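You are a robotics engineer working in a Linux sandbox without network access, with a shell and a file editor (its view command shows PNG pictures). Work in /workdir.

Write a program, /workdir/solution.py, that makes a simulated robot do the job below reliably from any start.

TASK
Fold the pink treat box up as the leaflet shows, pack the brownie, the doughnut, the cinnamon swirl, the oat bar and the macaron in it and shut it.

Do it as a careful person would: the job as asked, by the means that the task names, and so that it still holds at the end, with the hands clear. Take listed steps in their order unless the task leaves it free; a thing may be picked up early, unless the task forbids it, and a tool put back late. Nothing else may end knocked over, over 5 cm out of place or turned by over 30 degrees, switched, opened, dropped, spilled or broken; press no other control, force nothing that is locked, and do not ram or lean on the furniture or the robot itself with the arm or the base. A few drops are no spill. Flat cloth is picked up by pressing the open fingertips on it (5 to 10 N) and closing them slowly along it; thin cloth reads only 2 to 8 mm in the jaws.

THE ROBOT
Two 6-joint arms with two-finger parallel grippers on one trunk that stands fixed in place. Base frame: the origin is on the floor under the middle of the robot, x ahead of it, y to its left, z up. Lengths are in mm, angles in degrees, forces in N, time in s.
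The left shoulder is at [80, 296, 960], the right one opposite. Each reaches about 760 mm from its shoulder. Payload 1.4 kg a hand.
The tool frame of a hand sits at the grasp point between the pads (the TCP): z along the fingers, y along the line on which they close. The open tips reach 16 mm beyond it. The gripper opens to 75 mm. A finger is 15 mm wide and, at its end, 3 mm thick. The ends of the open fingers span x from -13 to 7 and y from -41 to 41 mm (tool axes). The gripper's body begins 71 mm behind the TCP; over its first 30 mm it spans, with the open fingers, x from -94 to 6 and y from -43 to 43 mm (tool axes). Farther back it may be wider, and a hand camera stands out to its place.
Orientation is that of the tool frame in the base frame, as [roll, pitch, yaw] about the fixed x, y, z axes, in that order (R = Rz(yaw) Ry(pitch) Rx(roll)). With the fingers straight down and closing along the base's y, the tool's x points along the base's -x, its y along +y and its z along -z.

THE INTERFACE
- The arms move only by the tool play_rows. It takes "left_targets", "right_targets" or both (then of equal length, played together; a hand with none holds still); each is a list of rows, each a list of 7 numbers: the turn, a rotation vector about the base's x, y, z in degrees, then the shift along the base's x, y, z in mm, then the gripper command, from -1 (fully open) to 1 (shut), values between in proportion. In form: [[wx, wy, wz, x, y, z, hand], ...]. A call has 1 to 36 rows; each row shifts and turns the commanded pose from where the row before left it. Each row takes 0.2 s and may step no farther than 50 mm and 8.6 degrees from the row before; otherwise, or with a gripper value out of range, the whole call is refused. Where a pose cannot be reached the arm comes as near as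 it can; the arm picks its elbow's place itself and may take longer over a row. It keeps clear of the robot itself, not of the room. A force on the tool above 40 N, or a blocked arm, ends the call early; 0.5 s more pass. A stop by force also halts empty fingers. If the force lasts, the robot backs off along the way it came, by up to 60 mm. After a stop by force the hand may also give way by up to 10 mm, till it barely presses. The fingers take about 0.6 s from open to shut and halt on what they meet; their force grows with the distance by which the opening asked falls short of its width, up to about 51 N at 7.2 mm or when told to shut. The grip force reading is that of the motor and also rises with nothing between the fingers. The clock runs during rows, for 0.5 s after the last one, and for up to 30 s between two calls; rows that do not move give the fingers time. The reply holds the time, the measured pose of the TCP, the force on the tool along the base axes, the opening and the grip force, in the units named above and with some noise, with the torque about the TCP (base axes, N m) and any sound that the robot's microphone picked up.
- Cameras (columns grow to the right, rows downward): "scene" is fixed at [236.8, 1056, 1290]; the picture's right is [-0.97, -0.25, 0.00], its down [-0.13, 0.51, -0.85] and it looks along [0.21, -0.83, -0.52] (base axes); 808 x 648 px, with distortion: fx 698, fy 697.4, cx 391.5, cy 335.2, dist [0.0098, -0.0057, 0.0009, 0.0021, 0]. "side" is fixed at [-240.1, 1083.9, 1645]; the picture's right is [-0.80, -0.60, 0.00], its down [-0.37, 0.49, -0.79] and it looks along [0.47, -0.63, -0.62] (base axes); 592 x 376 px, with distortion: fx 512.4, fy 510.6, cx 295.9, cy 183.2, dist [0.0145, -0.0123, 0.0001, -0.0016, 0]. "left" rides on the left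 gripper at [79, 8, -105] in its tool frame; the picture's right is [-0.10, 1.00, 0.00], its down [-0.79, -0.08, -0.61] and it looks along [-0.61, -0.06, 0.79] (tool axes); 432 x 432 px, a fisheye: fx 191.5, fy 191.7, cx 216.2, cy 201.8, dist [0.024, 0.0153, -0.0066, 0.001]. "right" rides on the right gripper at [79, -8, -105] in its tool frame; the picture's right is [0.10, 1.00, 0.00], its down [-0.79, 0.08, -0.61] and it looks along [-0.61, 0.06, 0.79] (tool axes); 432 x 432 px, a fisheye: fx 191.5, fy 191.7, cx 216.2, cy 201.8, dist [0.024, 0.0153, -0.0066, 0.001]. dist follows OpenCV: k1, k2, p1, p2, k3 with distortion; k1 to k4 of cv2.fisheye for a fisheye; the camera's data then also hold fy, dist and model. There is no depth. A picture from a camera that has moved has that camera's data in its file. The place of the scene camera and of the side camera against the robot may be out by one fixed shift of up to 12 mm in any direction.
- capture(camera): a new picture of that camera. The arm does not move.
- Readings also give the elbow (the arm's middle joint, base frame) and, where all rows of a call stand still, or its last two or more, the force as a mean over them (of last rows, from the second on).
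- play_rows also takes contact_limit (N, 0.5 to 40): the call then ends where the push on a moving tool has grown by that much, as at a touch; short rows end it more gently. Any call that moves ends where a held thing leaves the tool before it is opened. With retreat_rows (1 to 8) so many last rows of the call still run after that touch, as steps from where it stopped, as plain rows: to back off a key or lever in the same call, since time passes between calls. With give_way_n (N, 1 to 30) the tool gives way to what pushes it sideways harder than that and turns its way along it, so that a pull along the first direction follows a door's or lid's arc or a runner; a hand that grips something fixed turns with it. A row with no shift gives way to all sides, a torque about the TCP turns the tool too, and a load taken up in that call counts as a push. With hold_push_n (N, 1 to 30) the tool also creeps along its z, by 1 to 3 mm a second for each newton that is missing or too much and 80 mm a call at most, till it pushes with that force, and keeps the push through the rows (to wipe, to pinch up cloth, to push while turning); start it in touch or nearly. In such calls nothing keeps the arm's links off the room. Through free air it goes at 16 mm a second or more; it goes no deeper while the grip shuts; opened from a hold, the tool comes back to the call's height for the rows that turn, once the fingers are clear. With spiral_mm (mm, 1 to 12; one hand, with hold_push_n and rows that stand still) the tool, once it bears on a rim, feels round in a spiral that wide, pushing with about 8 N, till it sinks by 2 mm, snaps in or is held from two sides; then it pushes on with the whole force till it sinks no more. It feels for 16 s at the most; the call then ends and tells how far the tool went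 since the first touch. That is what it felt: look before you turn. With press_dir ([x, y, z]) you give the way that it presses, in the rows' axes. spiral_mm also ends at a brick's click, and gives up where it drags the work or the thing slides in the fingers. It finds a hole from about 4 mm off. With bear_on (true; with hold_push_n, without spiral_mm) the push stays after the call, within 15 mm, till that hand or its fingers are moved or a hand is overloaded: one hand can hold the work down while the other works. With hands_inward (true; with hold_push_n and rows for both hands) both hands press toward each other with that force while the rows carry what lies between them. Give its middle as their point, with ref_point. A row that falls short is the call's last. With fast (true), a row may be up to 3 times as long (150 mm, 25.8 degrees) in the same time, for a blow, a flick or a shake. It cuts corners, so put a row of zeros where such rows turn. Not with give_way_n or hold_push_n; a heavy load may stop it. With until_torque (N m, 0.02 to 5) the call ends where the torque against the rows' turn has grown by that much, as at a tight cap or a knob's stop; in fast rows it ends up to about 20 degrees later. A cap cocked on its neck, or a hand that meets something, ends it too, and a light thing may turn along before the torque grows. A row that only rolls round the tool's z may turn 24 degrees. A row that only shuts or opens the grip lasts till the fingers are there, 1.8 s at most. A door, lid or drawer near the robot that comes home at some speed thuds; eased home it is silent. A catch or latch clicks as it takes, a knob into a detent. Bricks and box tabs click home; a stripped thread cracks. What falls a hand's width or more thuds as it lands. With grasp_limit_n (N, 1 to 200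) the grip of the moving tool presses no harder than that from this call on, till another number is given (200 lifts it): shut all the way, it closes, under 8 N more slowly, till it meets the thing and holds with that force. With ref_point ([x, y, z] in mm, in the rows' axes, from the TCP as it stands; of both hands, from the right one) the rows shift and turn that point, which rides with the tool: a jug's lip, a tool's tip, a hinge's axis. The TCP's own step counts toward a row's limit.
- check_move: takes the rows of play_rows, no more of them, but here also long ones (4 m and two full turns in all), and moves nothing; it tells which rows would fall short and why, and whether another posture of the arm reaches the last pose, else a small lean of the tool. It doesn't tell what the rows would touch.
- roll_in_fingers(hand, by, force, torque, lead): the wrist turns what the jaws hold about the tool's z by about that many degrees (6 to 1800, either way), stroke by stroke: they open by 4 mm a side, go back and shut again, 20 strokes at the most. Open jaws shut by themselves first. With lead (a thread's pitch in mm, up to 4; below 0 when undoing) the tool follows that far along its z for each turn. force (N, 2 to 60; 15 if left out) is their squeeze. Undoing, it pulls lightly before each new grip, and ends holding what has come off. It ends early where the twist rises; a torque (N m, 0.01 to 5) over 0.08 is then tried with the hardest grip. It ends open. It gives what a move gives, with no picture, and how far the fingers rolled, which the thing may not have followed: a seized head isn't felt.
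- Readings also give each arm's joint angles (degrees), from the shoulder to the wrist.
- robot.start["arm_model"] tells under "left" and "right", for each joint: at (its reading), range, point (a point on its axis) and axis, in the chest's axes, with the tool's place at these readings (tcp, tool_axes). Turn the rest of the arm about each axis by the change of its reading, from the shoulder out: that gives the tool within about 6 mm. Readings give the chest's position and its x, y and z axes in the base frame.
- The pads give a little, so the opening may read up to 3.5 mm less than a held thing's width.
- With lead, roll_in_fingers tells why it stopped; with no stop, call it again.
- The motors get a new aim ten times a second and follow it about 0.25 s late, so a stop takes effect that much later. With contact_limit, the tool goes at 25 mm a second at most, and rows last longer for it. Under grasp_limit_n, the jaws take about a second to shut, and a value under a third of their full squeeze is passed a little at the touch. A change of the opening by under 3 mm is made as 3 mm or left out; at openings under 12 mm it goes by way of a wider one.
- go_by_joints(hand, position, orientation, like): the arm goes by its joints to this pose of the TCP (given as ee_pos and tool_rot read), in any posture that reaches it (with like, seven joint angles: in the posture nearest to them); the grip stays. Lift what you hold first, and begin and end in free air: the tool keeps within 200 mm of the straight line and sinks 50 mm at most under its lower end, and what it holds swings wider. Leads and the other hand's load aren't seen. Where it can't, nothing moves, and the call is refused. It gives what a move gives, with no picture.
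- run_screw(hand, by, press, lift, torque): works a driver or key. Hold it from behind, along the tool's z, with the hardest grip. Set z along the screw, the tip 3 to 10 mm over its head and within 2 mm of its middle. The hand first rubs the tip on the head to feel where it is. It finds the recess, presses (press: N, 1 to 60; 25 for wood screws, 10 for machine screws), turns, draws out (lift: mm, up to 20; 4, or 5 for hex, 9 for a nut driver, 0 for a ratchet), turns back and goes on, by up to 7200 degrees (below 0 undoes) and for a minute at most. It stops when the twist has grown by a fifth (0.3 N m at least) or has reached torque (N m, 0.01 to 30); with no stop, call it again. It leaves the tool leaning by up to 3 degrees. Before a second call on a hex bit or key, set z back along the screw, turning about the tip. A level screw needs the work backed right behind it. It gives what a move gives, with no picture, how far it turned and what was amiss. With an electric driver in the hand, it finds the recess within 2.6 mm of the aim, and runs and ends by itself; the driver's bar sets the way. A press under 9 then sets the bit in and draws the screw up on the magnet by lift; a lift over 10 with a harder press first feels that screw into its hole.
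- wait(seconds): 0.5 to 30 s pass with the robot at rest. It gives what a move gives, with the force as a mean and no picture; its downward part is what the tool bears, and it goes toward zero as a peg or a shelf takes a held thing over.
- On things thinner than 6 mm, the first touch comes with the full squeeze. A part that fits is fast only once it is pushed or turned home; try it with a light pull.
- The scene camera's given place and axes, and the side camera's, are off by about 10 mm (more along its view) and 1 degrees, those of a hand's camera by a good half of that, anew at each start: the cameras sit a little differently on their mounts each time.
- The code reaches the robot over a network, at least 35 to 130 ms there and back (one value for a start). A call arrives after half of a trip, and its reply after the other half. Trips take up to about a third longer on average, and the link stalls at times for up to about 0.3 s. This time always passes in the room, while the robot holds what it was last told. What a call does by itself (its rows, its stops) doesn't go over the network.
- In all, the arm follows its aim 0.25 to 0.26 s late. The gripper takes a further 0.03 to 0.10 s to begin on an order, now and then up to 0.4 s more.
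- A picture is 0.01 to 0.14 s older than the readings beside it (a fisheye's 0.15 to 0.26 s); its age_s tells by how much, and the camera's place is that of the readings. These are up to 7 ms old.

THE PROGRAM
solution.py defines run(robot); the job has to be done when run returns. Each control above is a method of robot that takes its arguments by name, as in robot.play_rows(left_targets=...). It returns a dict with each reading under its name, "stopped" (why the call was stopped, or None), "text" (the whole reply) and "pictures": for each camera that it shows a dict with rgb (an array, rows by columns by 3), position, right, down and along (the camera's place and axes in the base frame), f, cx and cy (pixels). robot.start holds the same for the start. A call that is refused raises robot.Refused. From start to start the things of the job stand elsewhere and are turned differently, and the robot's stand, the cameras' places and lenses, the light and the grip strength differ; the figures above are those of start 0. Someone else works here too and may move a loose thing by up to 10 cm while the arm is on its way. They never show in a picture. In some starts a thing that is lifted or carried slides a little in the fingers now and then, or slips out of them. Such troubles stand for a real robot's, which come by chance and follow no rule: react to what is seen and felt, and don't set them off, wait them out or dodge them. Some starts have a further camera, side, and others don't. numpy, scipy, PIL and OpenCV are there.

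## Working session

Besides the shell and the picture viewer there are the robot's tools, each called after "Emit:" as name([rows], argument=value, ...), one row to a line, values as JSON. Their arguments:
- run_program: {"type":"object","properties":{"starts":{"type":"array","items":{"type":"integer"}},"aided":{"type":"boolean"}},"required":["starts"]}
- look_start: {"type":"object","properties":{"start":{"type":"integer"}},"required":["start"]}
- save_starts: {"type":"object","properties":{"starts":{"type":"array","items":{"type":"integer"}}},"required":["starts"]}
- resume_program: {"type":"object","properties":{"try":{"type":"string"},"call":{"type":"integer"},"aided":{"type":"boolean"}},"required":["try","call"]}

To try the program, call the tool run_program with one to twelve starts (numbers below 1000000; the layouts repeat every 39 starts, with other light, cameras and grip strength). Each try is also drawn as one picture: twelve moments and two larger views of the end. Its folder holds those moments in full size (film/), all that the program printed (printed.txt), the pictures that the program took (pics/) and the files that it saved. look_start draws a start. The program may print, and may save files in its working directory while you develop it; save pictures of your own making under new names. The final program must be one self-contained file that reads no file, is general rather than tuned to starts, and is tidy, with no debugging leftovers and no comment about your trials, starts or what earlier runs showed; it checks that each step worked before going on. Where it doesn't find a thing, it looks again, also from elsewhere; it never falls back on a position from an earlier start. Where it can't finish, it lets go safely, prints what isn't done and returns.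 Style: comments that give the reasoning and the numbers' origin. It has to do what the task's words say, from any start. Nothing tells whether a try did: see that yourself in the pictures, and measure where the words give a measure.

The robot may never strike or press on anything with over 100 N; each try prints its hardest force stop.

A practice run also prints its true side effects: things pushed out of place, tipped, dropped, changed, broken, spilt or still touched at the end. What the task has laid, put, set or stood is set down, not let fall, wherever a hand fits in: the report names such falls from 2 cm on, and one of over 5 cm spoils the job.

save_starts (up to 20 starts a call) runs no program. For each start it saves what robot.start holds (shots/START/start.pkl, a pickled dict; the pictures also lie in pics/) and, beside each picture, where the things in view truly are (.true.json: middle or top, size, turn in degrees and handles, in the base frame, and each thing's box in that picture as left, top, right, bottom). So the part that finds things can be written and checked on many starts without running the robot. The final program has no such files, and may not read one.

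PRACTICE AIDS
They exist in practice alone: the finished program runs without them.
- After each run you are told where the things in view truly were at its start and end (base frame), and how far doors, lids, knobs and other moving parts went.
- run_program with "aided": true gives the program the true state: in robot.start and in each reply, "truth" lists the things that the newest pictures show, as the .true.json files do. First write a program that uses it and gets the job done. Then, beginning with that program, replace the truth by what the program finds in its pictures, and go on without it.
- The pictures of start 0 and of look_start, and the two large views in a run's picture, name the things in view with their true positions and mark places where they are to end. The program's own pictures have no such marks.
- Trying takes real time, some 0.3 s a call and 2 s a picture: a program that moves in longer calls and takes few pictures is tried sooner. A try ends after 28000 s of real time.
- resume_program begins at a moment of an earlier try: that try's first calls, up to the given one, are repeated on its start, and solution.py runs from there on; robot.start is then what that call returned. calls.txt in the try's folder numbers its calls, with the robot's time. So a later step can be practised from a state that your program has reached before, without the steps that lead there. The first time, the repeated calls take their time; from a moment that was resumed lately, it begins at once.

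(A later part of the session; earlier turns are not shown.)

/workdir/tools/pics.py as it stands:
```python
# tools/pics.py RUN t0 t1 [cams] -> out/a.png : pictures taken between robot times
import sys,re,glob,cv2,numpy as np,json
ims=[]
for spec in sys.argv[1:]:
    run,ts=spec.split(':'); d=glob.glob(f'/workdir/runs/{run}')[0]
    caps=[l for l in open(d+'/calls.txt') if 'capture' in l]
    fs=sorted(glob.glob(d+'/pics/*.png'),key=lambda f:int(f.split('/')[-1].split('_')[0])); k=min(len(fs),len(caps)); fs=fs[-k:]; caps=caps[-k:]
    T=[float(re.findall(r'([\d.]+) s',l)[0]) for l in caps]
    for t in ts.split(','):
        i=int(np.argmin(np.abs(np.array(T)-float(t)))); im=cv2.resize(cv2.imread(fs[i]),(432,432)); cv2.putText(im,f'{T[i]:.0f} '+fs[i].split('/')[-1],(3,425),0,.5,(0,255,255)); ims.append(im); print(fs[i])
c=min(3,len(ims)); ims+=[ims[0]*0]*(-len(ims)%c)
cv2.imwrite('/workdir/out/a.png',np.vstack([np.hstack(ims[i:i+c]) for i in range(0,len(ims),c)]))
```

Emit:
run_program(starts=[27,20,9,13,5,34], aided=true)

```text
start 27: the program ran to its end; ended at 1744 s after 1148 calls; force stops 1, the hardest at 40 N; side effects: doughnut was dropped, not set down; doughnut was let fall 5 cm into its place; picture: runs/128_start27/film.png
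truly, at the start (base frame, mm): pink treat box middle [365.0, 169.0, 741.0], turned -7.0 degrees; brownie middle [251.0, -78.0, 766.0], turned -93.0 degrees; pink treat box inside top [365.0, 171.0, 743.0], turned -7.0 degrees; doughnut middle [335.0, -88.0, 763.0], turned -97.0 degrees; cinnamon swirl middle [420.0, -98.0, 763.0], turned -57.0 degrees; oat bar middle [262.0, -183.0, 763.0], turned -10.0 degrees; macaron middle [381.0, -197.0, 764.0], turned -97.0 degrees; serving board middle [327.0, -142.0, 746.0], turned -97.0 degrees; pink treat box front wall middle [352.0, 64.0, 741.0], turned to -0.0 degrees (shut 90.0, open 0.0); pink treat box wall top middle [349.0, 34.0, 741.0], turned to -0.0 degrees (shut 90.0, open 0.0); pink treat box left front ear middle [230.0, 79.0, 741.0], turned to -0.0 degrees (shut 90.0, open 0.0); pink treat box inner wall middle [345.0, 5.0, 741.0], turned to -0.0 degrees (shut 90.0, open 0.0); pink treat box left side middle [243.0, 183.0, 741.0], turned to 0.0 degrees (shut 90.0, open 0.0); pink treat box right front ear middle [475.0, 50.0, 741.0], turned to -0.0 degrees (shut 90.0, open 0.0); pink treat box right side middle [487.0, 154.0, 741.0], turned to 0.0 degrees (shut 90.0, open 0.0); pink treat box back wall middle [377.0, 274.0, 741.0], turned to -0.0 degrees (shut 90.0, open 0.0)
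truly, at the end (base frame, mm): pink treat box middle [395.0, 108.0, 741.0], turned -1.0 degrees; brownie middle [251.0, -78.0, 766.0], turned -93.0 degrees; pink treat box inside top [395.0, 110.0, 743.0], turned -1.0 degrees; doughnut middle [349.0, 145.0, 754.0], turned -110.0 degrees; cinnamon swirl middle [453.0, 145.0, 754.0], turned -57.0 degrees; oat bar middle [262.0, -173.0, 763.0], turned 3.0 degrees; macaron middle [399.0, 153.0, 755.0], turned -22.0 degrees; pink treat box lid flap middle [399.0, 374.0, 851.0], turned to 46.2 degrees (shut 90.0, open 0.0); pink treat box left lid wing middle [308.0, 297.0, 817.0], turned to 95.9 degrees (shut 90.0, open 0.0); pink treat box lid middle [398.0, 301.0, 798.0], turned to -0.6 degrees (shut 90.0, open 0.0); pink treat box right lid wing middle [487.0, 294.0, 817.0], turned to 98.6 degrees (shut 90.0, open 0.0); pink treat box back wall middle [396.0, 211.0, 753.0], turned to 26.6 degrees (shut 90.0, open 0.0); pink treat box left back ear middle [329.0, 186.0, 768.0], turned to 87.2 degrees (shut 90.0, open 0.0); serving board middle [327.0, -142.0, 746.0], turned -97.0 degrees; pink treat box right back ear middle [464.0, 186.0, 768.0], turned to 83.7 degrees (shut 90.0, open 0.0); pink treat box left side middle [298.0, 109.0, 768.0], turned to 89.3 degrees (shut 90.0, open 0.0)
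truly, parts that move: pink treat box front wall turns from 90 (shut) to 0 (open) degrees: -0 at the start, -0.1 to 90.7 on the way, 89.5 at the end; pink treat box wall top turns from 90 (shut) to 0 (open) degrees: -0 at the start, -0 to 92 on the way, 88.5 at the end; pink treat box left front ear turns from 90 (shut) to 0 (open) degrees: -0 at the start, -0.1 to 154.4 on the way, 89.6 at the end; pink treat box inner wall turns from 90 (shut) to 0 (open) degrees: -0 at the start, -0 to 126.2 on the way, 90.7 at the end; pink treat box left side turns from 90 (shut) to 0 (open) degrees: 0 at the start, 0 to 134.3 on the way, 89.3 at the end; pink treat box right front ear turns from 90 (shut) to 0 (open) degrees: -0 at the start, -2 to 153.6 on the way, 89.6 at the end; pink treat box right side turns from 90 (shut) to 0 (open) degrees: 0 at the start, 0 to 135.9 on the way, 89.3 at the end; pink treat box back wall turns from 90 (shut) to 0 (open) degrees: -0 at the start, -1.4 to 67.1 on the way, 26.6 at the end
fold the right side: TEST grip overfold+5
lift the inner wall's edge: TEST look lift+14
fold the left front ear: TEST grip fold_ear+26
fold the left back ear: TEST grip fold_ear+26
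fold the right back ear: TEST grip fold_ear+26
lock the front wall: TEST look roll_inner_wall+11
fold the lid's right wing: TEST missed pinch
fold the lid's right wing: TEST look bring+23
fold the lid's left wing: TEST grip pinch+20
raise the back wall: TEST look crease_back_wall+9
pack treat 3 of 5: right arm: stopped in row 2 (right hand): the held thing left the tool; the commanded pose is now the measured one
pack treat 3 of 5: TEST drop
pack treat 3 of 5: the doughnut is not between the fingers
pack treat 3 of 5: the doughnut is not between the fingers
pack treat 3 of 5: the doughnut is not between the fingers
pack treat 3 of 5: the doughnut is not between the fingers
FAIL pack treat 3 of 5

start 20: the program ran to its end; ended at 1965 s after 1294 calls; force stops 0; side effects: cinnamon swirl was dropped, not set down; cinnamon swirl was let fall 7 cm into its place; picture: runs/128_start20/film.png
truly, at the start (base frame, mm): pink treat box middle [465.0, 209.0, 741.0], turned -27.0 degrees; brownie middle [418.0, -86.0, 766.0], turned -80.0 degrees; pink treat box inside top [466.0, 210.0, 743.0], turned -27.0 degrees; doughnut middle [502.0, -76.0, 763.0], turned -84.0 degrees; cinnamon swirl middle [587.0, -67.0, 763.0], turned -44.0 degrees; oat bar middle [453.0, -186.0, 763.0], turned 3.0 degrees; macaron middle [572.0, -172.0, 764.0], turned -84.0 degrees; pink treat box left front ear middle [308.0, 171.0, 741.0], turned to -0.0 degrees (shut 90.0, open 0.0); pink treat box wall top middle [403.0, 88.0, 741.0], turned to -0.0 degrees (shut 90.0, open 0.0); pink treat box inner wall middle [390.0, 62.0, 741.0], turned to -0.0 degrees (shut 90.0, open 0.0); pink treat box front wall middle [417.0, 115.0, 741.0], turned to -0.0 degrees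 (shut 90.0, open 0.0); pink treat box left side middle [356.0, 265.0, 741.0], turned to 0.0 degrees (shut 90.0, open 0.0); serving board middle [507.0, -131.0, 746.0], turned -84.0 degrees; pink treat box right front ear middle [527.0, 59.0, 741.0], turned to -0.0 degrees (shut 90.0, open 0.0); pink treat box left back ear middle [404.0, 358.0, 741.0], turned to 0.0 degrees (shut 90.0, open 0.0); pink treat box right side middle [575.0, 152.0, 741.0], turned to 0.0 degrees (shut 90.0, open 0.0)
truly, at the end (base frame, mm): pink treat box middle [411.0, 95.0, 741.0], turned -2.0 degrees; brownie middle [365.0, 81.0, 757.0], turned -2.0 degrees; pink treat box inside top [411.0, 97.0, 743.0], turned -2.0 degrees; doughnut middle [363.0, 136.0, 754.0], turned 3.0 degrees; cinnamon swirl middle [470.0, 130.0, 754.0], turned -7.0 degrees; oat bar middle [451.0, 75.0, 754.0], turned -2.0 degrees; pink treat box left back ear middle [346.0, 173.0, 768.0], turned to 89.5 degrees (shut 90.0, open 0.0); pink treat box back wall middle [414.0, 175.0, 768.0], turned to 87.7 degrees (shut 90.0, open 0.0); pink treat box left lid wing middle [322.0, 102.0, 772.0], turned to 95.8 degrees (shut 90.0, open 0.0); pink treat box lid middle [412.0, 102.0, 793.0], turned to 93.6 degrees (shut 90.0, open 0.0); pink treat box left side middle [315.0, 98.0, 768.0], turned to 89.5 degrees (shut 90.0, open 0.0); serving board middle [507.0, -131.0, 746.0], turned -84.0 degrees; pink treat box right side middle [508.0, 92.0, 768.0], turned to 89.9 degrees (shut 90.0, open 0.0)
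truly, parts that move: pink treat box left front ear turns from 90 (shut) to 0 (open) degrees: -0 at the start, -0.9 to 134.2 on the way, 89.6 at the end; pink treat box wall top turns from 90 (shut) to 0 (open) degrees: -0 at the start, -0.1 to 93.5 on the way, 88.3 at the end; pink treat box inner wall turns from 90 (shut) to 0 (open) degrees: -0 at the start, -0 to 127.2 on the way, 90.9 at the end; pink treat box front wall turns from 90 (shut) to 0 (open) degrees: -0 at the start, -0.1 to 92.9 on the way, 89.5 at the end; pink treat box left side turns from 90 (shut) to 0 (open) degrees: 0 at the start, 0 to 134.9 on the way, 89.5 at the end; pink treat box right front ear turns from 90 (shut) to 0 (open) degrees: -0 at the start, -0.8 to 152.7 on the way, 89.6 at the end; pink treat box left back ear turns from 90 (shut) to 0 (open) degrees: 0 at the start, -2.5 to 153 on the way, 89.5 at the end; pink treat box right side turns from 90 (shut) to 0 (open) degrees: 0 at the start, 0 to 134.9 on the way, 89.9 at the end
fold the right side: TEST look draw_near+29
fold the left side: TEST look stroke+7
lift the inner wall's edge: TEST look lift+14
fold the right front ear: TEST grip fold_ear+26
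fold the left front ear: TEST grip fold_ear+26
fold the left back ear: TEST grip fold_ear+21
fold the right back ear: TEST look fold_ear+31
lock the front wall: TEST look pin_base+5
fold the lid's flap: TEST grip overfold+5
fold the lid's right wing: TEST missed pinch
fold the lid's right wing: TEST grip overfold+5
fold the lid's left wing: TEST look stroke+7
raise the back wall: TEST grip crease_back_wall+11
pack treat 2 of 5: right arm: stopped in row 2 (right hand): the held thing left the tool; the commanded pose is now the measured one
pack treat 2 of 5: right arm: stopped in row 2 (right hand): the held thing left the tool; the commanded pose is now the measured one
pack treat 2 of 5: right arm: stopped in row 12 (right hand): the held thing left the tool; the commanded pose is now the measured one
pack treat 5 of 5: TEST drop
The cinnamon swirl has slipped into the box.
shut the lid: TEST look tuck+11

start 9: the program ran to its end; ended at 2573 s after 1734 calls; force stops 0; side effects: oat bar was dropped, not set down; brownie was dropped, not set down; brownie was let fall 6 cm into its place; oat bar was let fall 9 cm into its place; picture: runs/128_start9/film.png
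truly, at the start (base frame, mm): pink treat box middle [522.0, 224.0, 741.0], turned -35.0 degrees; brownie middle [401.0, -80.0, 766.0], turned -85.0 degrees; pink treat box inside top [523.0, 225.0, 743.0], turned -35.0 degrees; doughnut middle [486.0, -79.0, 763.0], turned -89.0 degrees; cinnamon swirl middle [571.0, -78.0, 763.0], turned -49.0 degrees; oat bar middle [426.0, -183.0, 763.0], turned -2.0 degrees; macaron middle [546.0, -181.0, 764.0], turned -89.0 degrees; pink treat box left front ear middle [361.0, 207.0, 741.0], turned to -0.0 degrees (shut 90.0, open 0.0); pink treat box inner wall middle [428.0, 88.0, 741.0], turned to -0.0 degrees (shut 90.0, open 0.0); pink treat box wall top middle [445.0, 112.0, 741.0], turned to -0.0 degrees (shut 90.0, open 0.0); pink treat box front wall middle [462.0, 136.0, 741.0], turned to -0.0 degrees (shut 90.0, open 0.0); pink treat box left side middle [420.0, 293.0, 741.0], turned to 0.0 degrees (shut 90.0, open 0.0); pink treat box right front ear middle [563.0, 67.0, 741.0], turned to -0.0 degrees (shut 90.0, open 0.0); serving board middle [485.0, -134.0, 746.0], turned -89.0 degrees; pink treat box left back ear middle [480.0, 380.0, 741.0], turned to 0.0 degrees (shut 90.0, open 0.0); pink treat box right side middle [623.0, 154.0, 741.0], turned to 0.0 degrees (shut 90.0, open 0.0)
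truly, at the end (base frame, mm): pink treat box middle [405.0, 107.0, 741.0], turned -1.0 degrees; brownie middle [362.0, 85.0, 757.0], turned 0.0 degrees; pink treat box inside top [405.0, 109.0, 743.0], turned -1.0 degrees; doughnut middle [354.0, 149.0, 754.0], turned -88.0 degrees; cinnamon swirl middle [470.0, 146.0, 754.0], turned -33.0 degrees; oat bar middle [439.0, 5.0, 751.0], turned -1.0 degrees; macaron middle [405.0, 152.0, 755.0], turned -15.0 degrees; pink treat box lid flap middle [408.0, 367.0, 861.0], turned to 48.1 degrees (shut 90.0, open 0.0); pink treat box left lid wing middle [318.0, 292.0, 823.0], turned to 98.0 degrees (shut 90.0, open 0.0); pink treat box lid middle [407.0, 297.0, 803.0], turned to -0.5 degrees (shut 90.0, open 0.0); pink treat box right lid wing middle [496.0, 290.0, 823.0], turned to 99.1 degrees (shut 90.0, open 0.0); pink treat box left back ear middle [338.0, 184.0, 768.0], turned to 88.5 degrees (shut 90.0, open 0.0); pink treat box back wall middle [406.0, 210.0, 755.0], turned to 29.4 degrees (shut 90.0, open 0.0); pink treat box right back ear middle [473.0, 183.0, 768.0], turned to 88.2 degrees (shut 90.0, open 0.0); pink treat box left side middle [308.0, 108.0, 768.0], turned to 89.2 degrees (shut 90.0, open 0.0); serving board middle [485.0, -134.0, 746.0], turned -89.0 degrees
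truly, parts that move: pink treat box left front ear turns from 90 (shut) to 0 (open) degrees: -0 at the start, -1.6 to 148 on the way, 89.6 at the end; pink treat box inner wall turns from 90 (shut) to 0 (open) degrees: -0 at the start, -0 to 124.5 on the way, 91.4 at the end; pink treat box wall top turns from 90 (shut) to 0 (open) degrees: -0 at the start, -0.2 to 90.9 on the way, 87.8 at the end; pink treat box front wall turns from 90 (shut) to 0 (open) degrees: -0 at the start, -0.1 to 91.7 on the way, 89.5 at the end; pink treat box left side turns from 90 (shut) to 0 (open) degrees: 0 at the start, 0 to 135.6 on the way, 89.2 at the end; pink treat box right front ear turns from 90 (shut) to 0 (open) degrees: -0 at the start, -0.4 to 151 on the way, 89.6 at the end; pink treat box left back ear turns from 90 (shut) to 0 (open) degrees: 0 at the start, -1.7 to 155.2 on the way, 88.5 at the end; pink treat box right side turns from 90 (shut) to 0 (open) degrees: 0 at the start, 0 to 134.5 on the way, 89.6 at the end
fold the left side: TEST grip bring+20
lift the inner wall's edge: TEST look lift+14
fold the right front ear: TEST grip fold_ear+21
fold the left front ear: TEST grip fold_ear+26
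fold the left back ear: TEST grip fold_ear+26
fold the right back ear: TEST grip fold_ear+26
raise the front wall: TEST look pin_base+5
lock the front wall: TEST grip roll_inner_wall+44
fold the lid's flap: TEST grip overfold+5
fold the lid's right wing: TEST look stroke+7
fold the lid's right wing: TEST missed pinch
fold the lid's left wing: TEST grip overfold+5
raise the back wall: TEST look press_wall_top+13
pack treat 4 of 5: right arm: stopped in row 15 (right hand): the held thing left the tool; the commanded pose is now the measured one
pack treat 4 of 5: TEST drop
The brownie has slipped into the box.
pack treat 5 of 5: the oat bar is not in sight
pack treat 5 of 5: the oat bar cannot be gripped
pack treat 5 of 5: the oat bar is not in sight
pack treat 5 of 5: the oat bar cannot be gripped
pack treat 5 of 5: the oat bar is not in sight
pack treat 5 of 5: the oat bar is not in sight
FAIL pack treat 5 of 5

start 13: the program ran to its end; ended at 1620 s after 1051 calls; force stops 1, the hardest at 40 N; side effects: brownie was dropped, not set down; brownie was let fall 5 cm into its place; picture: runs/128_start13/film.png
truly, at the start (base frame, mm): pink treat box middle [366.0, 211.0, 741.0], turned -17.0 degrees; brownie middle [250.0, -27.0, 766.0], turned -92.0 degrees; pink treat box inside top [366.0, 213.0, 743.0], turned -17.0 degrees; doughnut middle [334.0, -36.0, 763.0], turned -96.0 degrees; cinnamon swirl middle [419.0, -45.0, 763.0], turned -56.0 degrees; oat bar middle [262.0, -132.0, 763.0], turned -9.0 degrees; macaron middle [382.0, -145.0, 764.0], turned -96.0 degrees; pink treat box front wall middle [335.0, 110.0, 741.0], turned to -0.0 degrees (shut 90.0, open 0.0); pink treat box wall top middle [327.0, 82.0, 741.0],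 turned to -0.0 degrees (shut 90.0, open 0.0); pink treat box inner wall middle [318.0, 53.0, 741.0], turned to -0.0 degrees (shut 90.0, open 0.0); pink treat box left front ear middle [218.0, 146.0, 741.0], turned to -0.0 degrees (shut 90.0, open 0.0); pink treat box left side middle [248.0, 247.0, 741.0], turned to 0.0 degrees (shut 90.0, open 0.0); pink treat box right front ear middle [453.0, 76.0, 741.0], turned to -0.0 degrees (shut 90.0, open 0.0); pink treat box right side middle [484.0, 176.0, 741.0], turned to 0.0 degrees (shut 90.0, open 0.0); pink treat box back wall middle [396.0, 313.0, 741.0], turned to -0.0 degrees (shut 90.0, open 0.0); serving board middle [327.0, -91.0, 746.0], turned -96.0 degrees
truly, at the end (base frame, mm): pink treat box middle [416.0, 112.0, 741.0], turned 0.0 degrees; brownie middle [370.0, 93.0, 757.0], turned -1.0 degrees; pink treat box inside top [416.0, 113.0, 743.0], turned 0.0 degrees; doughnut middle [365.0, 154.0, 754.0], turned -97.0 degrees; cinnamon swirl middle [461.0, 154.0, 754.0], turned -116.0 degrees; oat bar middle [451.0, 95.0, 754.0], turned 0.0 degrees; macaron middle [409.0, 138.0, 755.0], turned -32.0 degrees; pink treat box left back ear middle [349.0, 188.0, 768.0], turned to 89.5 degrees (shut 90.0, open 0.0); pink treat box back wall middle [416.0, 192.0, 768.0], turned to 87.7 degrees (shut 90.0, open 0.0); pink treat box right back ear middle [483.0, 188.0, 768.0], turned to 89.5 degrees (shut 90.0, open 0.0); pink treat box lid middle [416.0, 119.0, 793.0], turned to 93.7 degrees (shut 90.0, open 0.0); pink treat box left lid wing middle [326.0, 116.0, 772.0], turned to 97.7 degrees (shut 90.0, open 0.0); serving board middle [327.0, -91.0, 746.0], turned -96.0 degrees; pink treat box left side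 middle [319.0, 112.0, 768.0], turned to 89.5 degrees (shut 90.0, open 0.0); pink treat box right lid wing middle [505.0, 116.0, 772.0], turned to 98.9 degrees (shut 90.0, open 0.0); box leaflet middle [705.0, 292.0, 873.0], turned -94.0 degrees
truly, parts that move: pink treat box front wall turns from 90 (shut) to 0 (open) degrees: -0 at the start, -0.1 to 90.6 on the way, 89.5 at the end; pink treat box wall top turns from 90 (shut) to 0 (open) degrees: -0 at the start, -0.2 to 92.4 on the way, 87.8 at the end; pink treat box inner wall turns from 90 (shut) to 0 (open) degrees: -0 at the start, -0 to 125.4 on the way, 91.4 at the end; pink treat box left front ear turns from 90 (shut) to 0 (open) degrees: -0 at the start, -0.3 to 151.3 on the way, 89.6 at the end; pink treat box left side turns from 90 (shut) to 0 (open) degrees: 0 at the start, 0 to 132.4 on the way, 89.5 at the end; pink treat box right front ear turns from 90 (shut) to 0 (open) degrees: -0 at the start, -1.5 to 150.4 on the way, 89.6 at the end; pink treat box right side turns from 90 (shut) to 0 (open) degrees: 0 at the start, 0 to 135.5 on the way, 89.1 at the end; pink treat box back wall turns from 90 (shut) to 0 (open) degrees: -0 at the start, -0.8 to 90.5 on the way, 87.7 at the end
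fold the left side: TEST grip pinch+20
lift the inner wall's edge: TEST look lift+14
fold the right front ear: TEST grip fold_ear+26
fold the left front ear: TEST look fold_ear+18
fold the left back ear: TEST grip fold_ear+26
fold the lid's right wing: TEST missed pinch
fold the lid's right wing: TEST grip bring+20
pack treat 5 of 5: TEST drop
The brownie has slipped into the box.
shut the lid: TEST look tuck+13

start 5: the program ran to its end; ended at 1752 s after 1173 calls; force stops 0; side effects: doughnut was dropped, not set down; doughnut was let fall 6 cm into its place; picture: runs/128_start5/film.png
truly, at the start (base frame, mm): pink treat box middle [437.0, 215.0, 741.0], turned -10.0 degrees; brownie middle [257.0, -102.0, 766.0], turned -86.0 degrees; pink treat box inside top [437.0, 217.0, 743.0], turned -10.0 degrees; doughnut middle [342.0, -102.0, 763.0], turned -90.0 degrees; cinnamon swirl middle [427.0, -101.0, 763.0], turned -50.0 degrees; oat bar middle [281.0, -205.0, 763.0], turned -3.0 degrees; macaron middle [401.0, -204.0, 764.0], turned -90.0 degrees; serving board middle [340.0, -157.0, 746.0], turned -90.0 degrees; pink treat box left front ear middle [297.0, 133.0, 741.0], turned to -0.0 degrees (shut 90.0, open 0.0); pink treat box left side middle [315.0, 236.0, 741.0], turned to 0.0 degrees (shut 90.0, open 0.0); pink treat box front wall middle [418.0, 111.0, 741.0], turned to -0.0 degrees (shut 90.0, open 0.0); pink treat box wall top middle [413.0, 82.0, 741.0], turned to -0.0 degrees (shut 90.0, open 0.0); pink treat box inner wall middle [408.0, 53.0, 741.0], turned to -0.0 degrees (shut 90.0, open 0.0); pink treat box left back ear middle [333.0, 340.0, 741.0], turned to 0.0 degrees (shut 90.0, open 0.0); pink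 treat box right front ear middle [540.0, 91.0, 741.0], turned to -0.0 degrees (shut 90.0, open 0.0); pink treat box back wall middle [455.0, 320.0, 741.0], turned to -0.0 degrees (shut 90.0, open 0.0)
truly, at the end (base frame, mm): pink treat box middle [377.0, 90.0, 741.0], turned -1.0 degrees; brownie middle [329.0, 70.0, 757.0], turned -2.0 degrees; pink treat box inside top [377.0, 92.0, 743.0], turned -1.0 degrees; doughnut middle [325.0, 130.0, 754.0], turned 46.0 degrees; cinnamon swirl middle [436.0, 130.0, 754.0], turned -51.0 degrees; oat bar middle [413.0, 66.0, 754.0], turned -3.0 degrees; serving board middle [340.0, -157.0, 746.0], turned -90.0 degrees; pink treat box left back ear middle [311.0, 167.0, 768.0], turned to 89.5 degrees (shut 90.0, open 0.0); pink treat box back wall middle [379.0, 170.0, 768.0], turned to 87.7 degrees (shut 90.0, open 0.0); pink treat box right back ear middle [446.0, 164.0, 768.0], turned to 89.5 degrees (shut 90.0, open 0.0); pink treat box lid middle [377.0, 97.0, 794.0], turned to 93.0 degrees (shut 90.0, open 0.0); pink treat box left lid wing middle [286.0, 96.0, 773.0], turned to 92.6 degrees (shut 90.0, open 0.0); pink treat box left side middle [280.0, 92.0, 768.0], turned to 89.4 degrees (shut 90.0, open 0.0); pink treat box right lid wing middle [466.0, 92.0, 773.0], turned to 98.1 degrees (shut 90.0, open 0.0); pink treat box right side middle [473.0, 87.0, 768.0], turned to 89.7 degrees (shut 90.0, open 0.0); pink treat box wall top middle [375.0, 14.0, 795.0], turned to 88.3 degrees (shut 90.0, open 0.0)
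truly, parts that move: pink treat box left front ear turns from 90 (shut) to 0 (open) degrees: -0 at the start, -1.1 to 139.5 on the way, 89.6 at the end; pink treat box left side turns from 90 (shut) to 0 (open) degrees: 0 at the start, 0 to 135.1 on the way, 89.4 at the end; pink treat box front wall turns from 90 (shut) to 0 (open) degrees: -0 at the start, -0.1 to 90.6 on the way, 89.5 at the end; pink treat box wall top turns from 90 (shut) to 0 (open) degrees: -0 at the start, -0.1 to 90.9 on the way, 88.3 at the end; pink treat box inner wall turns from 90 (shut) to 0 (open) degrees: -0 at the start, -0 to 125.3 on the way, 90.9 at the end; pink treat box left back ear turns from 90 (shut) to 0 (open) degrees: 0 at the start, -1.1 to 153.9 on the way, 89.5 at the end; pink treat box right front ear turns from 90 (shut) to 0 (open) degrees: -0 at the start, -1.1 to 152.1 on the way, 89.6 at the end; pink treat box back wall turns from 90 (shut) to 0 (open) degrees: -0 at the start, -0.9 to 90.5 on the way, 87.7 at the end
fold the left side: TEST grip overfold+5
lift the inner wall's edge: TEST look lift+14
fold the left front ear: TEST grip fold_ear+26
fold the left back ear: TEST grip fold_ear+21
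fold the right back ear: TEST grip fold_ear+26
lock the front wall: TEST look pin_base+5
fold the lid's flap: TEST look overfold+12
fold the lid's right wing: TEST missed pinch
fold the lid's left wing: TEST look pinch+6
pack treat 3 of 5: TEST drop
The doughnut has slipped into the box.
shut the lid: TEST look tuck+11

start 34: the program ran to its end; ended at 1598 s after 1072 calls; force stops 0; side effects: brownie was dropped, not set down; brownie was let fall 6 cm into its place; picture: runs/128_start34/film.png
truly, at the start (base frame, mm): pink treat box middle [470.0, 197.0, 741.0], turned -5.0 degrees; brownie middle [410.0, -74.0, 766.0], turned -82.0 degrees; pink treat box inside top [470.0, 199.0, 743.0], turned -5.0 degrees; doughnut middle [495.0, -67.0, 763.0], turned -86.0 degrees; cinnamon swirl middle [580.0, -61.0, 763.0], turned -46.0 degrees; oat bar middle [441.0, -175.0, 763.0], turned 1.0 degrees; macaron middle [561.0, -166.0, 764.0], turned -86.0 degrees; pink treat box left front ear middle [339.0, 102.0, 741.0], turned to -0.0 degrees (shut 90.0, open 0.0); pink treat box left side middle [347.0, 207.0, 741.0], turned to 0.0 degrees (shut 90.0, open 0.0); pink treat box front wall middle [461.0, 92.0, 741.0], turned to -0.0 degrees (shut 90.0, open 0.0); pink treat box wall top middle [459.0, 62.0, 741.0], turned to -0.0 degrees (shut 90.0, open 0.0); pink treat box inner wall middle [457.0, 32.0, 741.0], turned to -0.0 degrees (shut 90.0, open 0.0); pink treat box left back ear middle [356.0, 311.0, 741.0], turned to 0.0 degrees (shut 90.0, open 0.0); pink treat box back wall middle [478.0, 302.0, 741.0], turned to -0.0 degrees (shut 90.0, open 0.0); pink treat box right front ear middle [584.0, 82.0, 741.0], turned to -0.0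 degrees (shut 90.0, open 0.0); pink treat box right side middle [592.0, 187.0, 741.0], turned to 0.0 degrees (shut 90.0, open 0.0)
truly, at the end (base frame, mm): pink treat box middle [383.0, 101.0, 741.0], turned -1.0 degrees; brownie middle [338.0, 78.0, 757.0], turned 90.0 degrees; doughnut middle [336.0, 143.0, 754.0], turned -69.0 degrees; oat bar middle [422.0, 80.0, 754.0], turned -1.0 degrees; pink treat box left back ear middle [317.0, 178.0, 768.0], turned to 89.5 degrees (shut 90.0, open 0.0); pink treat box back wall middle [385.0, 181.0, 768.0], turned to 87.7 degrees (shut 90.0, open 0.0); pink treat box right back ear middle [452.0, 176.0, 768.0], turned to 89.5 degrees (shut 90.0, open 0.0); pink treat box lid middle [384.0, 108.0, 793.0], turned to 93.2 degrees (shut 90.0, open 0.0); pink treat box left lid wing middle [294.0, 106.0, 773.0], turned to 95.7 degrees (shut 90.0, open 0.0); pink treat box left side middle [287.0, 102.0, 768.0], turned to 89.4 degrees (shut 90.0, open 0.0); serving board middle [497.0, -122.0, 746.0], turned -86.0 degrees; pink treat box right lid wing middle [473.0, 104.0, 773.0], turned to 98.1 degrees (shut 90.0, open 0.0); pink treat box right side middle [480.0, 99.0, 768.0], turned to 89.5 degrees (shut 90.0, open 0.0)
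truly, parts that move: pink treat box left front ear turns from 90 (shut) to 0 (open) degrees: -0 at the start, -0.6 to 150.3 on the way, 89.6 at the end; pink treat box left side turns from 90 (shut) to 0 (open) degrees: 0 at the start, 0 to 134.7 on the way, 89.4 at the end; pink treat box front wall turns from 90 (shut) to 0 (open) degrees: -0 at the start, -0.1 to 90.9 on the way, 89.5 at the end; pink treat box wall top turns from 90 (shut) to 0 (open) degrees: -0 at the start, -0.1 to 89.8 on the way, 88.1 at the end; pink treat box inner wall turns from 90 (shut) to 0 (open) degrees: -0 at the start, -0 to 124.9 on the way, 91.1 at the end; pink treat box left back ear turns from 90 (shut) to 0 (open) degrees: 0 at the start, -0.6 to 153.9 on the way, 89.5 at the end; pink treat box back wall turns from 90 (shut) to 0 (open) degrees: -0 at the start, -1.1 to 90.5 on the way, 87.7 at the end; pink treat box right front ear turns from 90 (shut) to 0 (open) degrees: -0 at the start, -1.3 to 153.5 on the way, 89.6 at the end
fold the right side: TEST look draw_near+29
fold the left side: TEST look pinch+6
lift the inner wall's edge: TEST look lift+14
fold the left front ear: TEST grip fold_ear+26
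fold the left back ear: TEST grip fold_ear+26
fold the right back ear: TEST look fold_ear+31
fold the lid's flap: TEST look pinch+6
fold the lid's right wing: TEST missed pinch
fold the lid's right wing: TEST grip bring+20
pack treat 5 of 5: TEST drop
The brownie has slipped into the box.
shut the lid: TEST look tuck+13
```

```bash
cd /workdir; tools/lg 128_start5 17 "PRINT|pick\+[38]|put\+2|treats|DONE" | cut -c1-140; tools/lg 128_start34 19 "PRINT|pick\+[38]|put\+2|DONE" | cut -c1-140;  tools/lg 128_start13 19 "PRINT|pick\+[38]|put\+2|DONE|force" | cut -c1-140; tools/lg 128_start20 19 "PRINT|pick\+[38]|put\+2|DONE" | cut -c1-140
```

```text
## 128_start5
1468 treats c1004 d6,-4,0(+0.57) o8,-8,0/-2(?0.17) b8,-5,0/2(+0.92)
1470 treats c1007 d4,-3,0(+0.57)
1476 m r pick+3 p-41,-215,17 e1,-0,1 F-0,-1,-0 g43.0/5 | 378,109,-1
1478 m r pick+8 p-41,-215,31 e0,-1,-1 F0,-0,-1 g43.0/6 | 378,109,-1
1480 m r pick+8 p-41,-216,95 e0,-1,-1 F0,-0,-2 g43.0/5 | 378,109,-1
1488 PRINT pack treat 3 of 5: TEST drop
1505 treats c1029 d-(?0.07)
1511 treats c1034 d6,-4,0(+0.85)
1511 PRINT The doughnut has slipped into the box.
1524 m r pick+3 p-47,38,11 e-1,1,2 F-0,1,2 g45.0/4 | 377,110,-1
1527 m r pick+8 p-48,36,22 e-1,-1,-2 F-0,1,-1 g45.0/4 | 377,110,-1
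1529 m r pick+8 p-47,37,87 e0,0,-2 F1,2,0 g45.0/4 | 377,110,-1
1538 m r put+20 p-54,36,13 e1,-1,1 F-0,0,1 g45.0/4 | 377,110,-1
1540 m r put+21 p-54,37,91 e1,-1,-2 F-0,0,-0 g54.0/0 | 377,110,-1
1542 DONE pack treat 3 of 5 RS=90 LS=89 RBE=87 LBE=83 RFE=90 LFE=90 FW=90 WT=88 IW=91 BW=26 RW=98 LW=93 FL=46 387,109,0 m(1,48,15/2) c(57,41
## 128_start34
1388 m r pick+3 p26,-183,19 e1,-0,1 F-0,-0,4 g42.5/5 | 382,108,0
1390 m r pick+8 p25,-184,30 e-1,-1,-2 F-0,-1,-2 g42.5/4 | 382,108,0
1392 m r pick+8 p25,-183,95 e-1,-0,-2 F-1,0,-2 g42.5/4 | 382,108,0
1401 PRINT pack treat 5 of 5: TEST drop
1424 PRINT The brownie has slipped into the box.
1436 m r pick+3 p-38,-26,9 e1,0,0 F1,-0,1 g41.1/7 | 382,108,0
1439 m r pick+8 p-39,-27,20 e-0,-1,-4 F0,-0,-2 g41.1/6 | 382,108,0
1441 m r pick+8 p-39,-27,85 e-0,-0,-3 F1,0,-1 g41.1/7 | 382,108,0
1451 m r put+20 p-44,-23,9 e1,-1,2 F2,-0,2 g41.1/6 | 382,108,0
1454 m r put+21 p-45,-23,86 e-0,-0,-2 F-2,-2,-0 g50.2/0 | 382,108,0
1455 DONE pack treat 5 of 5 RS=90 LS=89 RBE=88 LBE=88 RFE=90 LFE=90 FW=90 WT=88 IW=91 BW=28 RW=98 LW=96 FL=46 386,107,-0 m(-2,45,15/-12) c(5
## 128_start13
1407 m r pick+3 p-171,-166,17 e-0,-0,-1 F-0,1,0 g41.8/4 | 414,136,1
1409 m r pick+8 p-171,-165,31 e-0,0,-2 F0,-0,-2 g41.8/4 | 414,136,1
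1412 m r pick+8 p-169,-166,96 e1,-1,-2 F-0,-1,-1 g41.8/4 | 414,136,1
1418 PRINT pack treat 5 of 5: TEST drop
1442 PRINT The brownie has slipped into the box.
1456 m r pick+3 p-39,-28,8 e-1,-0,-0 F2,3,0 g41.8/5 | 414,135,2
1459 m r pick+8 p-39,-29,20 e-1,-1,-3 F0,2,-2 g41.8/4 | 414,135,2
1461 m r pick+8 p-38,-26,87 e-0,2,-1 F-1,-0,-2 g41.8/5 | 414,135,2
1470 m r put+20 p-45,-24,8 e-0,-1,1 F1,-1,0 g41.8/5 | 414,135,2
1473 m r put+21 p-46,-23,85 e-1,-0,-3 F1,-1,-1 g50.6/0 | 414,135,2
1474 DONE pack treat 5 of 5 RS=89 LS=89 RBE=86 LBE=88 RFE=90 LFE=90 FW=90 WT=88 IW=91 BW=27 RW=99 LW=98 FL=44 404,143,1 m(-7,24,15/-32) c(45
## 128_start20
1786 m r pick+3 p130,-199,19 e1,-1,1 F0,-0,3 g49.2/7 | 410,104,-1
1788 m r pick+8 p129,-199,31 e-0,-0,-3 F1,1,-1 g49.2/7 | 410,104,-1
1791 m r pick+8 p128,-199,96 e-1,-0,-3 F-0,0,-1 g49.2/7 | 410,104,-1
1796 PRINT pack treat 5 of 5: TEST drop
1820 PRINT The cinnamon swirl has slipped into the box.
1820 DONE pack treat 5 of 5 RS=90 LS=90 RBE=88 LBE=87 RFE=90 LFE=90 FW=90 WT=88 IW=91 BW=27 RW=100 LW=96 FL=48 411,105,-1 m(1,49,15/-3) c(59
```

```bash
cd /workdir; tools/lg 128_start27 17 "PRINT|pick\+[23]|put\+2|treats|DONE|board|rake|look" | cut -c1-140; tools/lg 128_start9 18 "PRINT|pick\+[23]|put|treats|DONE|board|rake" | cut -c1-140 | head -40
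```

```text
## 128_start27
1520 treats c1002 d-12,-2,0(+0.60) o-10,-6,0/-0(?0.26) b-11,-3,0/1(+0.91)
1523 treats c1005 d-14,-0,0(+0.58)
1526 m r pick+2 p-66,-196,19 e-1,1,2 F0,-1,0 g74.5/0 | 395,108,-1
1529 m r pick+3 p-65,-196,18 e-0,0,1 F0,-1,0 g45.1/4 | 395,108,-1
1534 PRINT pack treat 3 of 5: right arm: stopped in row 2 (right hand): the held thing left the tool; the commanded pose is now the measured
1551 treats c1027 d-10,-5,0(+0.47)
1551 board 316,-148,84 327,-142,-97
1556 treats c1031 d-12,-3,0(+0.62) o-10,-6,0/-0(?0.13) b-10,-5,0/1(+0.82)
1559 treats c1034 d-14,-2,0(+0.65)
1561 m r pick+2 p-59,-205,18 e-1,-1,1 F-1,-2,0 g75.1/0 | 395,108,-1
1565 m r pick+3 p-57,-206,18 e0,-1,1 F0,-0,0 g44.0/5 | 395,108,-1
1578 PRINT pack treat 3 of 5: TEST drop
1596 treats c1056 d-58,-356,10(+0.36)
1596 board 316,-148,84 327,-142,-97
1604 treats c1060 d-52,-353,10(+0.39) o-12,-2,0/1(+0.44) b-10,-5,0/1(?0.89)
1607 treats c1063 d-49,-353,10(+0.37)
1609 m r pick+2 p-81,-318,17 e1,0,1 F1,1,2 g74.8/0 | 395,108,-1
1615 m r pick+3 p-81,-318,16 e1,0,0 F-1,0,-0 g0.0/0 | 395,108,-1
1616 PRINT pack treat 3 of 5: the doughnut is not between the fingers
1632 treats c1079 d-57,-356,10(+0.38)
1632 board 316,-144,84 327,-142,-97
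1639 treats c1083 d-57,-356,10(?0.24) o-10,-6,0/-2(+0.45) b-10,-5,0/1(?0.57)
1644 treats c1086 d-57,-356,10(+0.37)
1644 board 316,-144,84 327,-142,-97
1651 treats c1090 d-50,-356,10(+0.43) o-13,-3,0/0(+0.68) b-10,-5,0/1(?0.77)
1654 treats c1093 d-49,-355,10(+0.45)
1656 m r pick+2 p-82,-321,18 e0,1,2 F0,-1,-0 g74.8/0 | 395,108,-1
1663 m r pick+3 p-82,-321,18 e1,0,1 F1,0,-0 g0.0/0 | 395,108,-1
1664 PRINT pack treat 3 of 5: the doughnut is not between the fingers
1679 treats c1109 d-58,-357,10(+0.36)
1679 board 316,-148,84 327,-142,-97
1687 treats c1113 d-48,-353,10(+0.40) o-13,-2,0/0(+0.59) b-10,-5,0/1(?0.54)
1690 treats c1116 d-50,-349,10(+0.37)
1692 m r pick+2 p-82,-316,19 e-1,1,0 F0,-1,1 g74.5/0 | 395,108,-1
1698 m r pick+3 p-82,-316,18 e-0,1,0 F1,-0,0 g0.0/0 | 395,108,-1
1699 PRINT pack treat 3 of 5: the doughnut is not between the fingers
1715 treats c1132 d-61,-354,10(+0.28)
1715 board 316,-144,84 327,-142,-97
1723 treats c1136 d-60,-355,10(+0.36) o-14,-4,0/1(+0.61) b-10,-5,0/1(?0.83)
1725 treats c1139 d-52,-354,10(+0.44)
1728 m r pick+2 p-84,-321,16 e-0,-2,-1 F-1,1,1 g75.1/0 | 395,108,-1
1734 m r pick+3 p-84,-321,16 e-1,-1,-1 F-0,1,-0 g0.5/0 | 395,108,-1
1734 PRINT pack treat 3 of 5: the doughnut is not between the fingers
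1744 PRINT FAIL pack treat 3 of 5
## 128_start9
1654 treats c1085 o11,-2,0/-0(+0.70) b12,-4,0/-2(+0.74)
1657 treats c1088 o10,-2,0/1(+0.68)
1659 m r pick+2 p22,-291,18 e-0,-0,0 F-2,1,0 g63.6/0 | 405,107,-1
1662 m r pick+3 p23,-291,18 e1,0,0 F2,0,1 g39.1/3 | 405,107,-1
1672 PRINT pack treat 4 of 5: right arm: stopped in row 15 (right hand): the held thing left the tool; the commanded pose is now the measure
1690 treats c1111 o-(?0.00)
1696 treats c1116 o-(?0.03)
1699 treats c1119 o-(?0.00)
1703 treats c1122 o-(?0.04)
1708 treats c1125 o-(?0.00)
1713 treats c1128 o-(?0.00)
1720 treats c1133 o-(?0.17)
1724 treats c1136 o-(?0.00)
1728 treats c1139 o-(?0.03)
1732 treats c1142 o-(?0.00)
1737 treats c1145 o-(?0.00)
1737 board 500,-136,92 485,-134,-89
1743 treats c1149 o-(?0.00) b12,-2,0/2(+0.82)
1746 treats c1152 b10,-2,0/2(+0.81)
1748 m r pick+2 p-7,-189,19 e-0,-0,1 F0,0,2 g75.1/0 | 405,107,-1
1752 m r pick+3 p-7,-189,18 e0,-1,1 F-0,-0,1 g45.2/17 | 405,107,-1
1766 m r put_+3 p-40,-32,76 e-1,-1,-2 F-0,1,-1 g74.8/0 | 405,107,-1
1766 PRINT pack treat 4 of 5: TEST drop
1783 treats c1174 o-(?0.19) b-(?0.08)
1789 treats c1179 o-(?0.00) b14,-1,0/0(+0.86)
1793 treats c1182 o-(?0.23)
1797 treats c1185 o-26,-107,12/25(+0.27)
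1797 board 500,-132,92 485,-134,-89
1797 PRINT The brownie has slipped into the box.
1811 m l pick+2 p-38,-27,10 e0,-0,2 F1,-0,1 g61.9/0 | 405,107,-1
1814 m l pick+3 p-38,-27,9 e-0,0,1 F0,-0,2 g43.2/4 | 405,107,-1
1821 m l put+14 p-46,-20,49 e-1,1,-1 F-0,-0,-1 g43.2/4 | 405,107,-1
1822 look l put+15 #157 d2 n43 a0.99 z0.5 err 10.3,-4.8,1.2
1825 m l put+20 p-45,-20,9 e0,1,1 F-3,1,3 g43.2/4 | 405,107,-1
1827 m l put+21 p-44,-21,87 e1,1,-1 F-1,0,-1 g52.4/0 | 405,107,-1
1828 DONE pack treat 4 of 5 RS=90 LS=89 RBE=88 LBE=88 RFE=90 LFE=90 FW=90 WT=88 IW=91 BW=29 RW=99 LW=98 FL=48 415,102,0 m(-1,45,15/-14) c(64
```

```bash
cd /workdir; python3 tools/pics.py '128_start27*:1596,1607' '128_start9*:1690,1696,1720,1797'
```

```text
/workdir/runs/128_start27/pics/1115_right.png
/workdir/runs/128_start27/pics/1122_right.png
/workdir/runs/128_start9/pics/1168_right.png
/workdir/runs/128_start9/pics/1173_right.png
/workdir/runs/128_start9/pics/1190_right.png
/workdir/runs/128_start9/pics/1243_right.png
```

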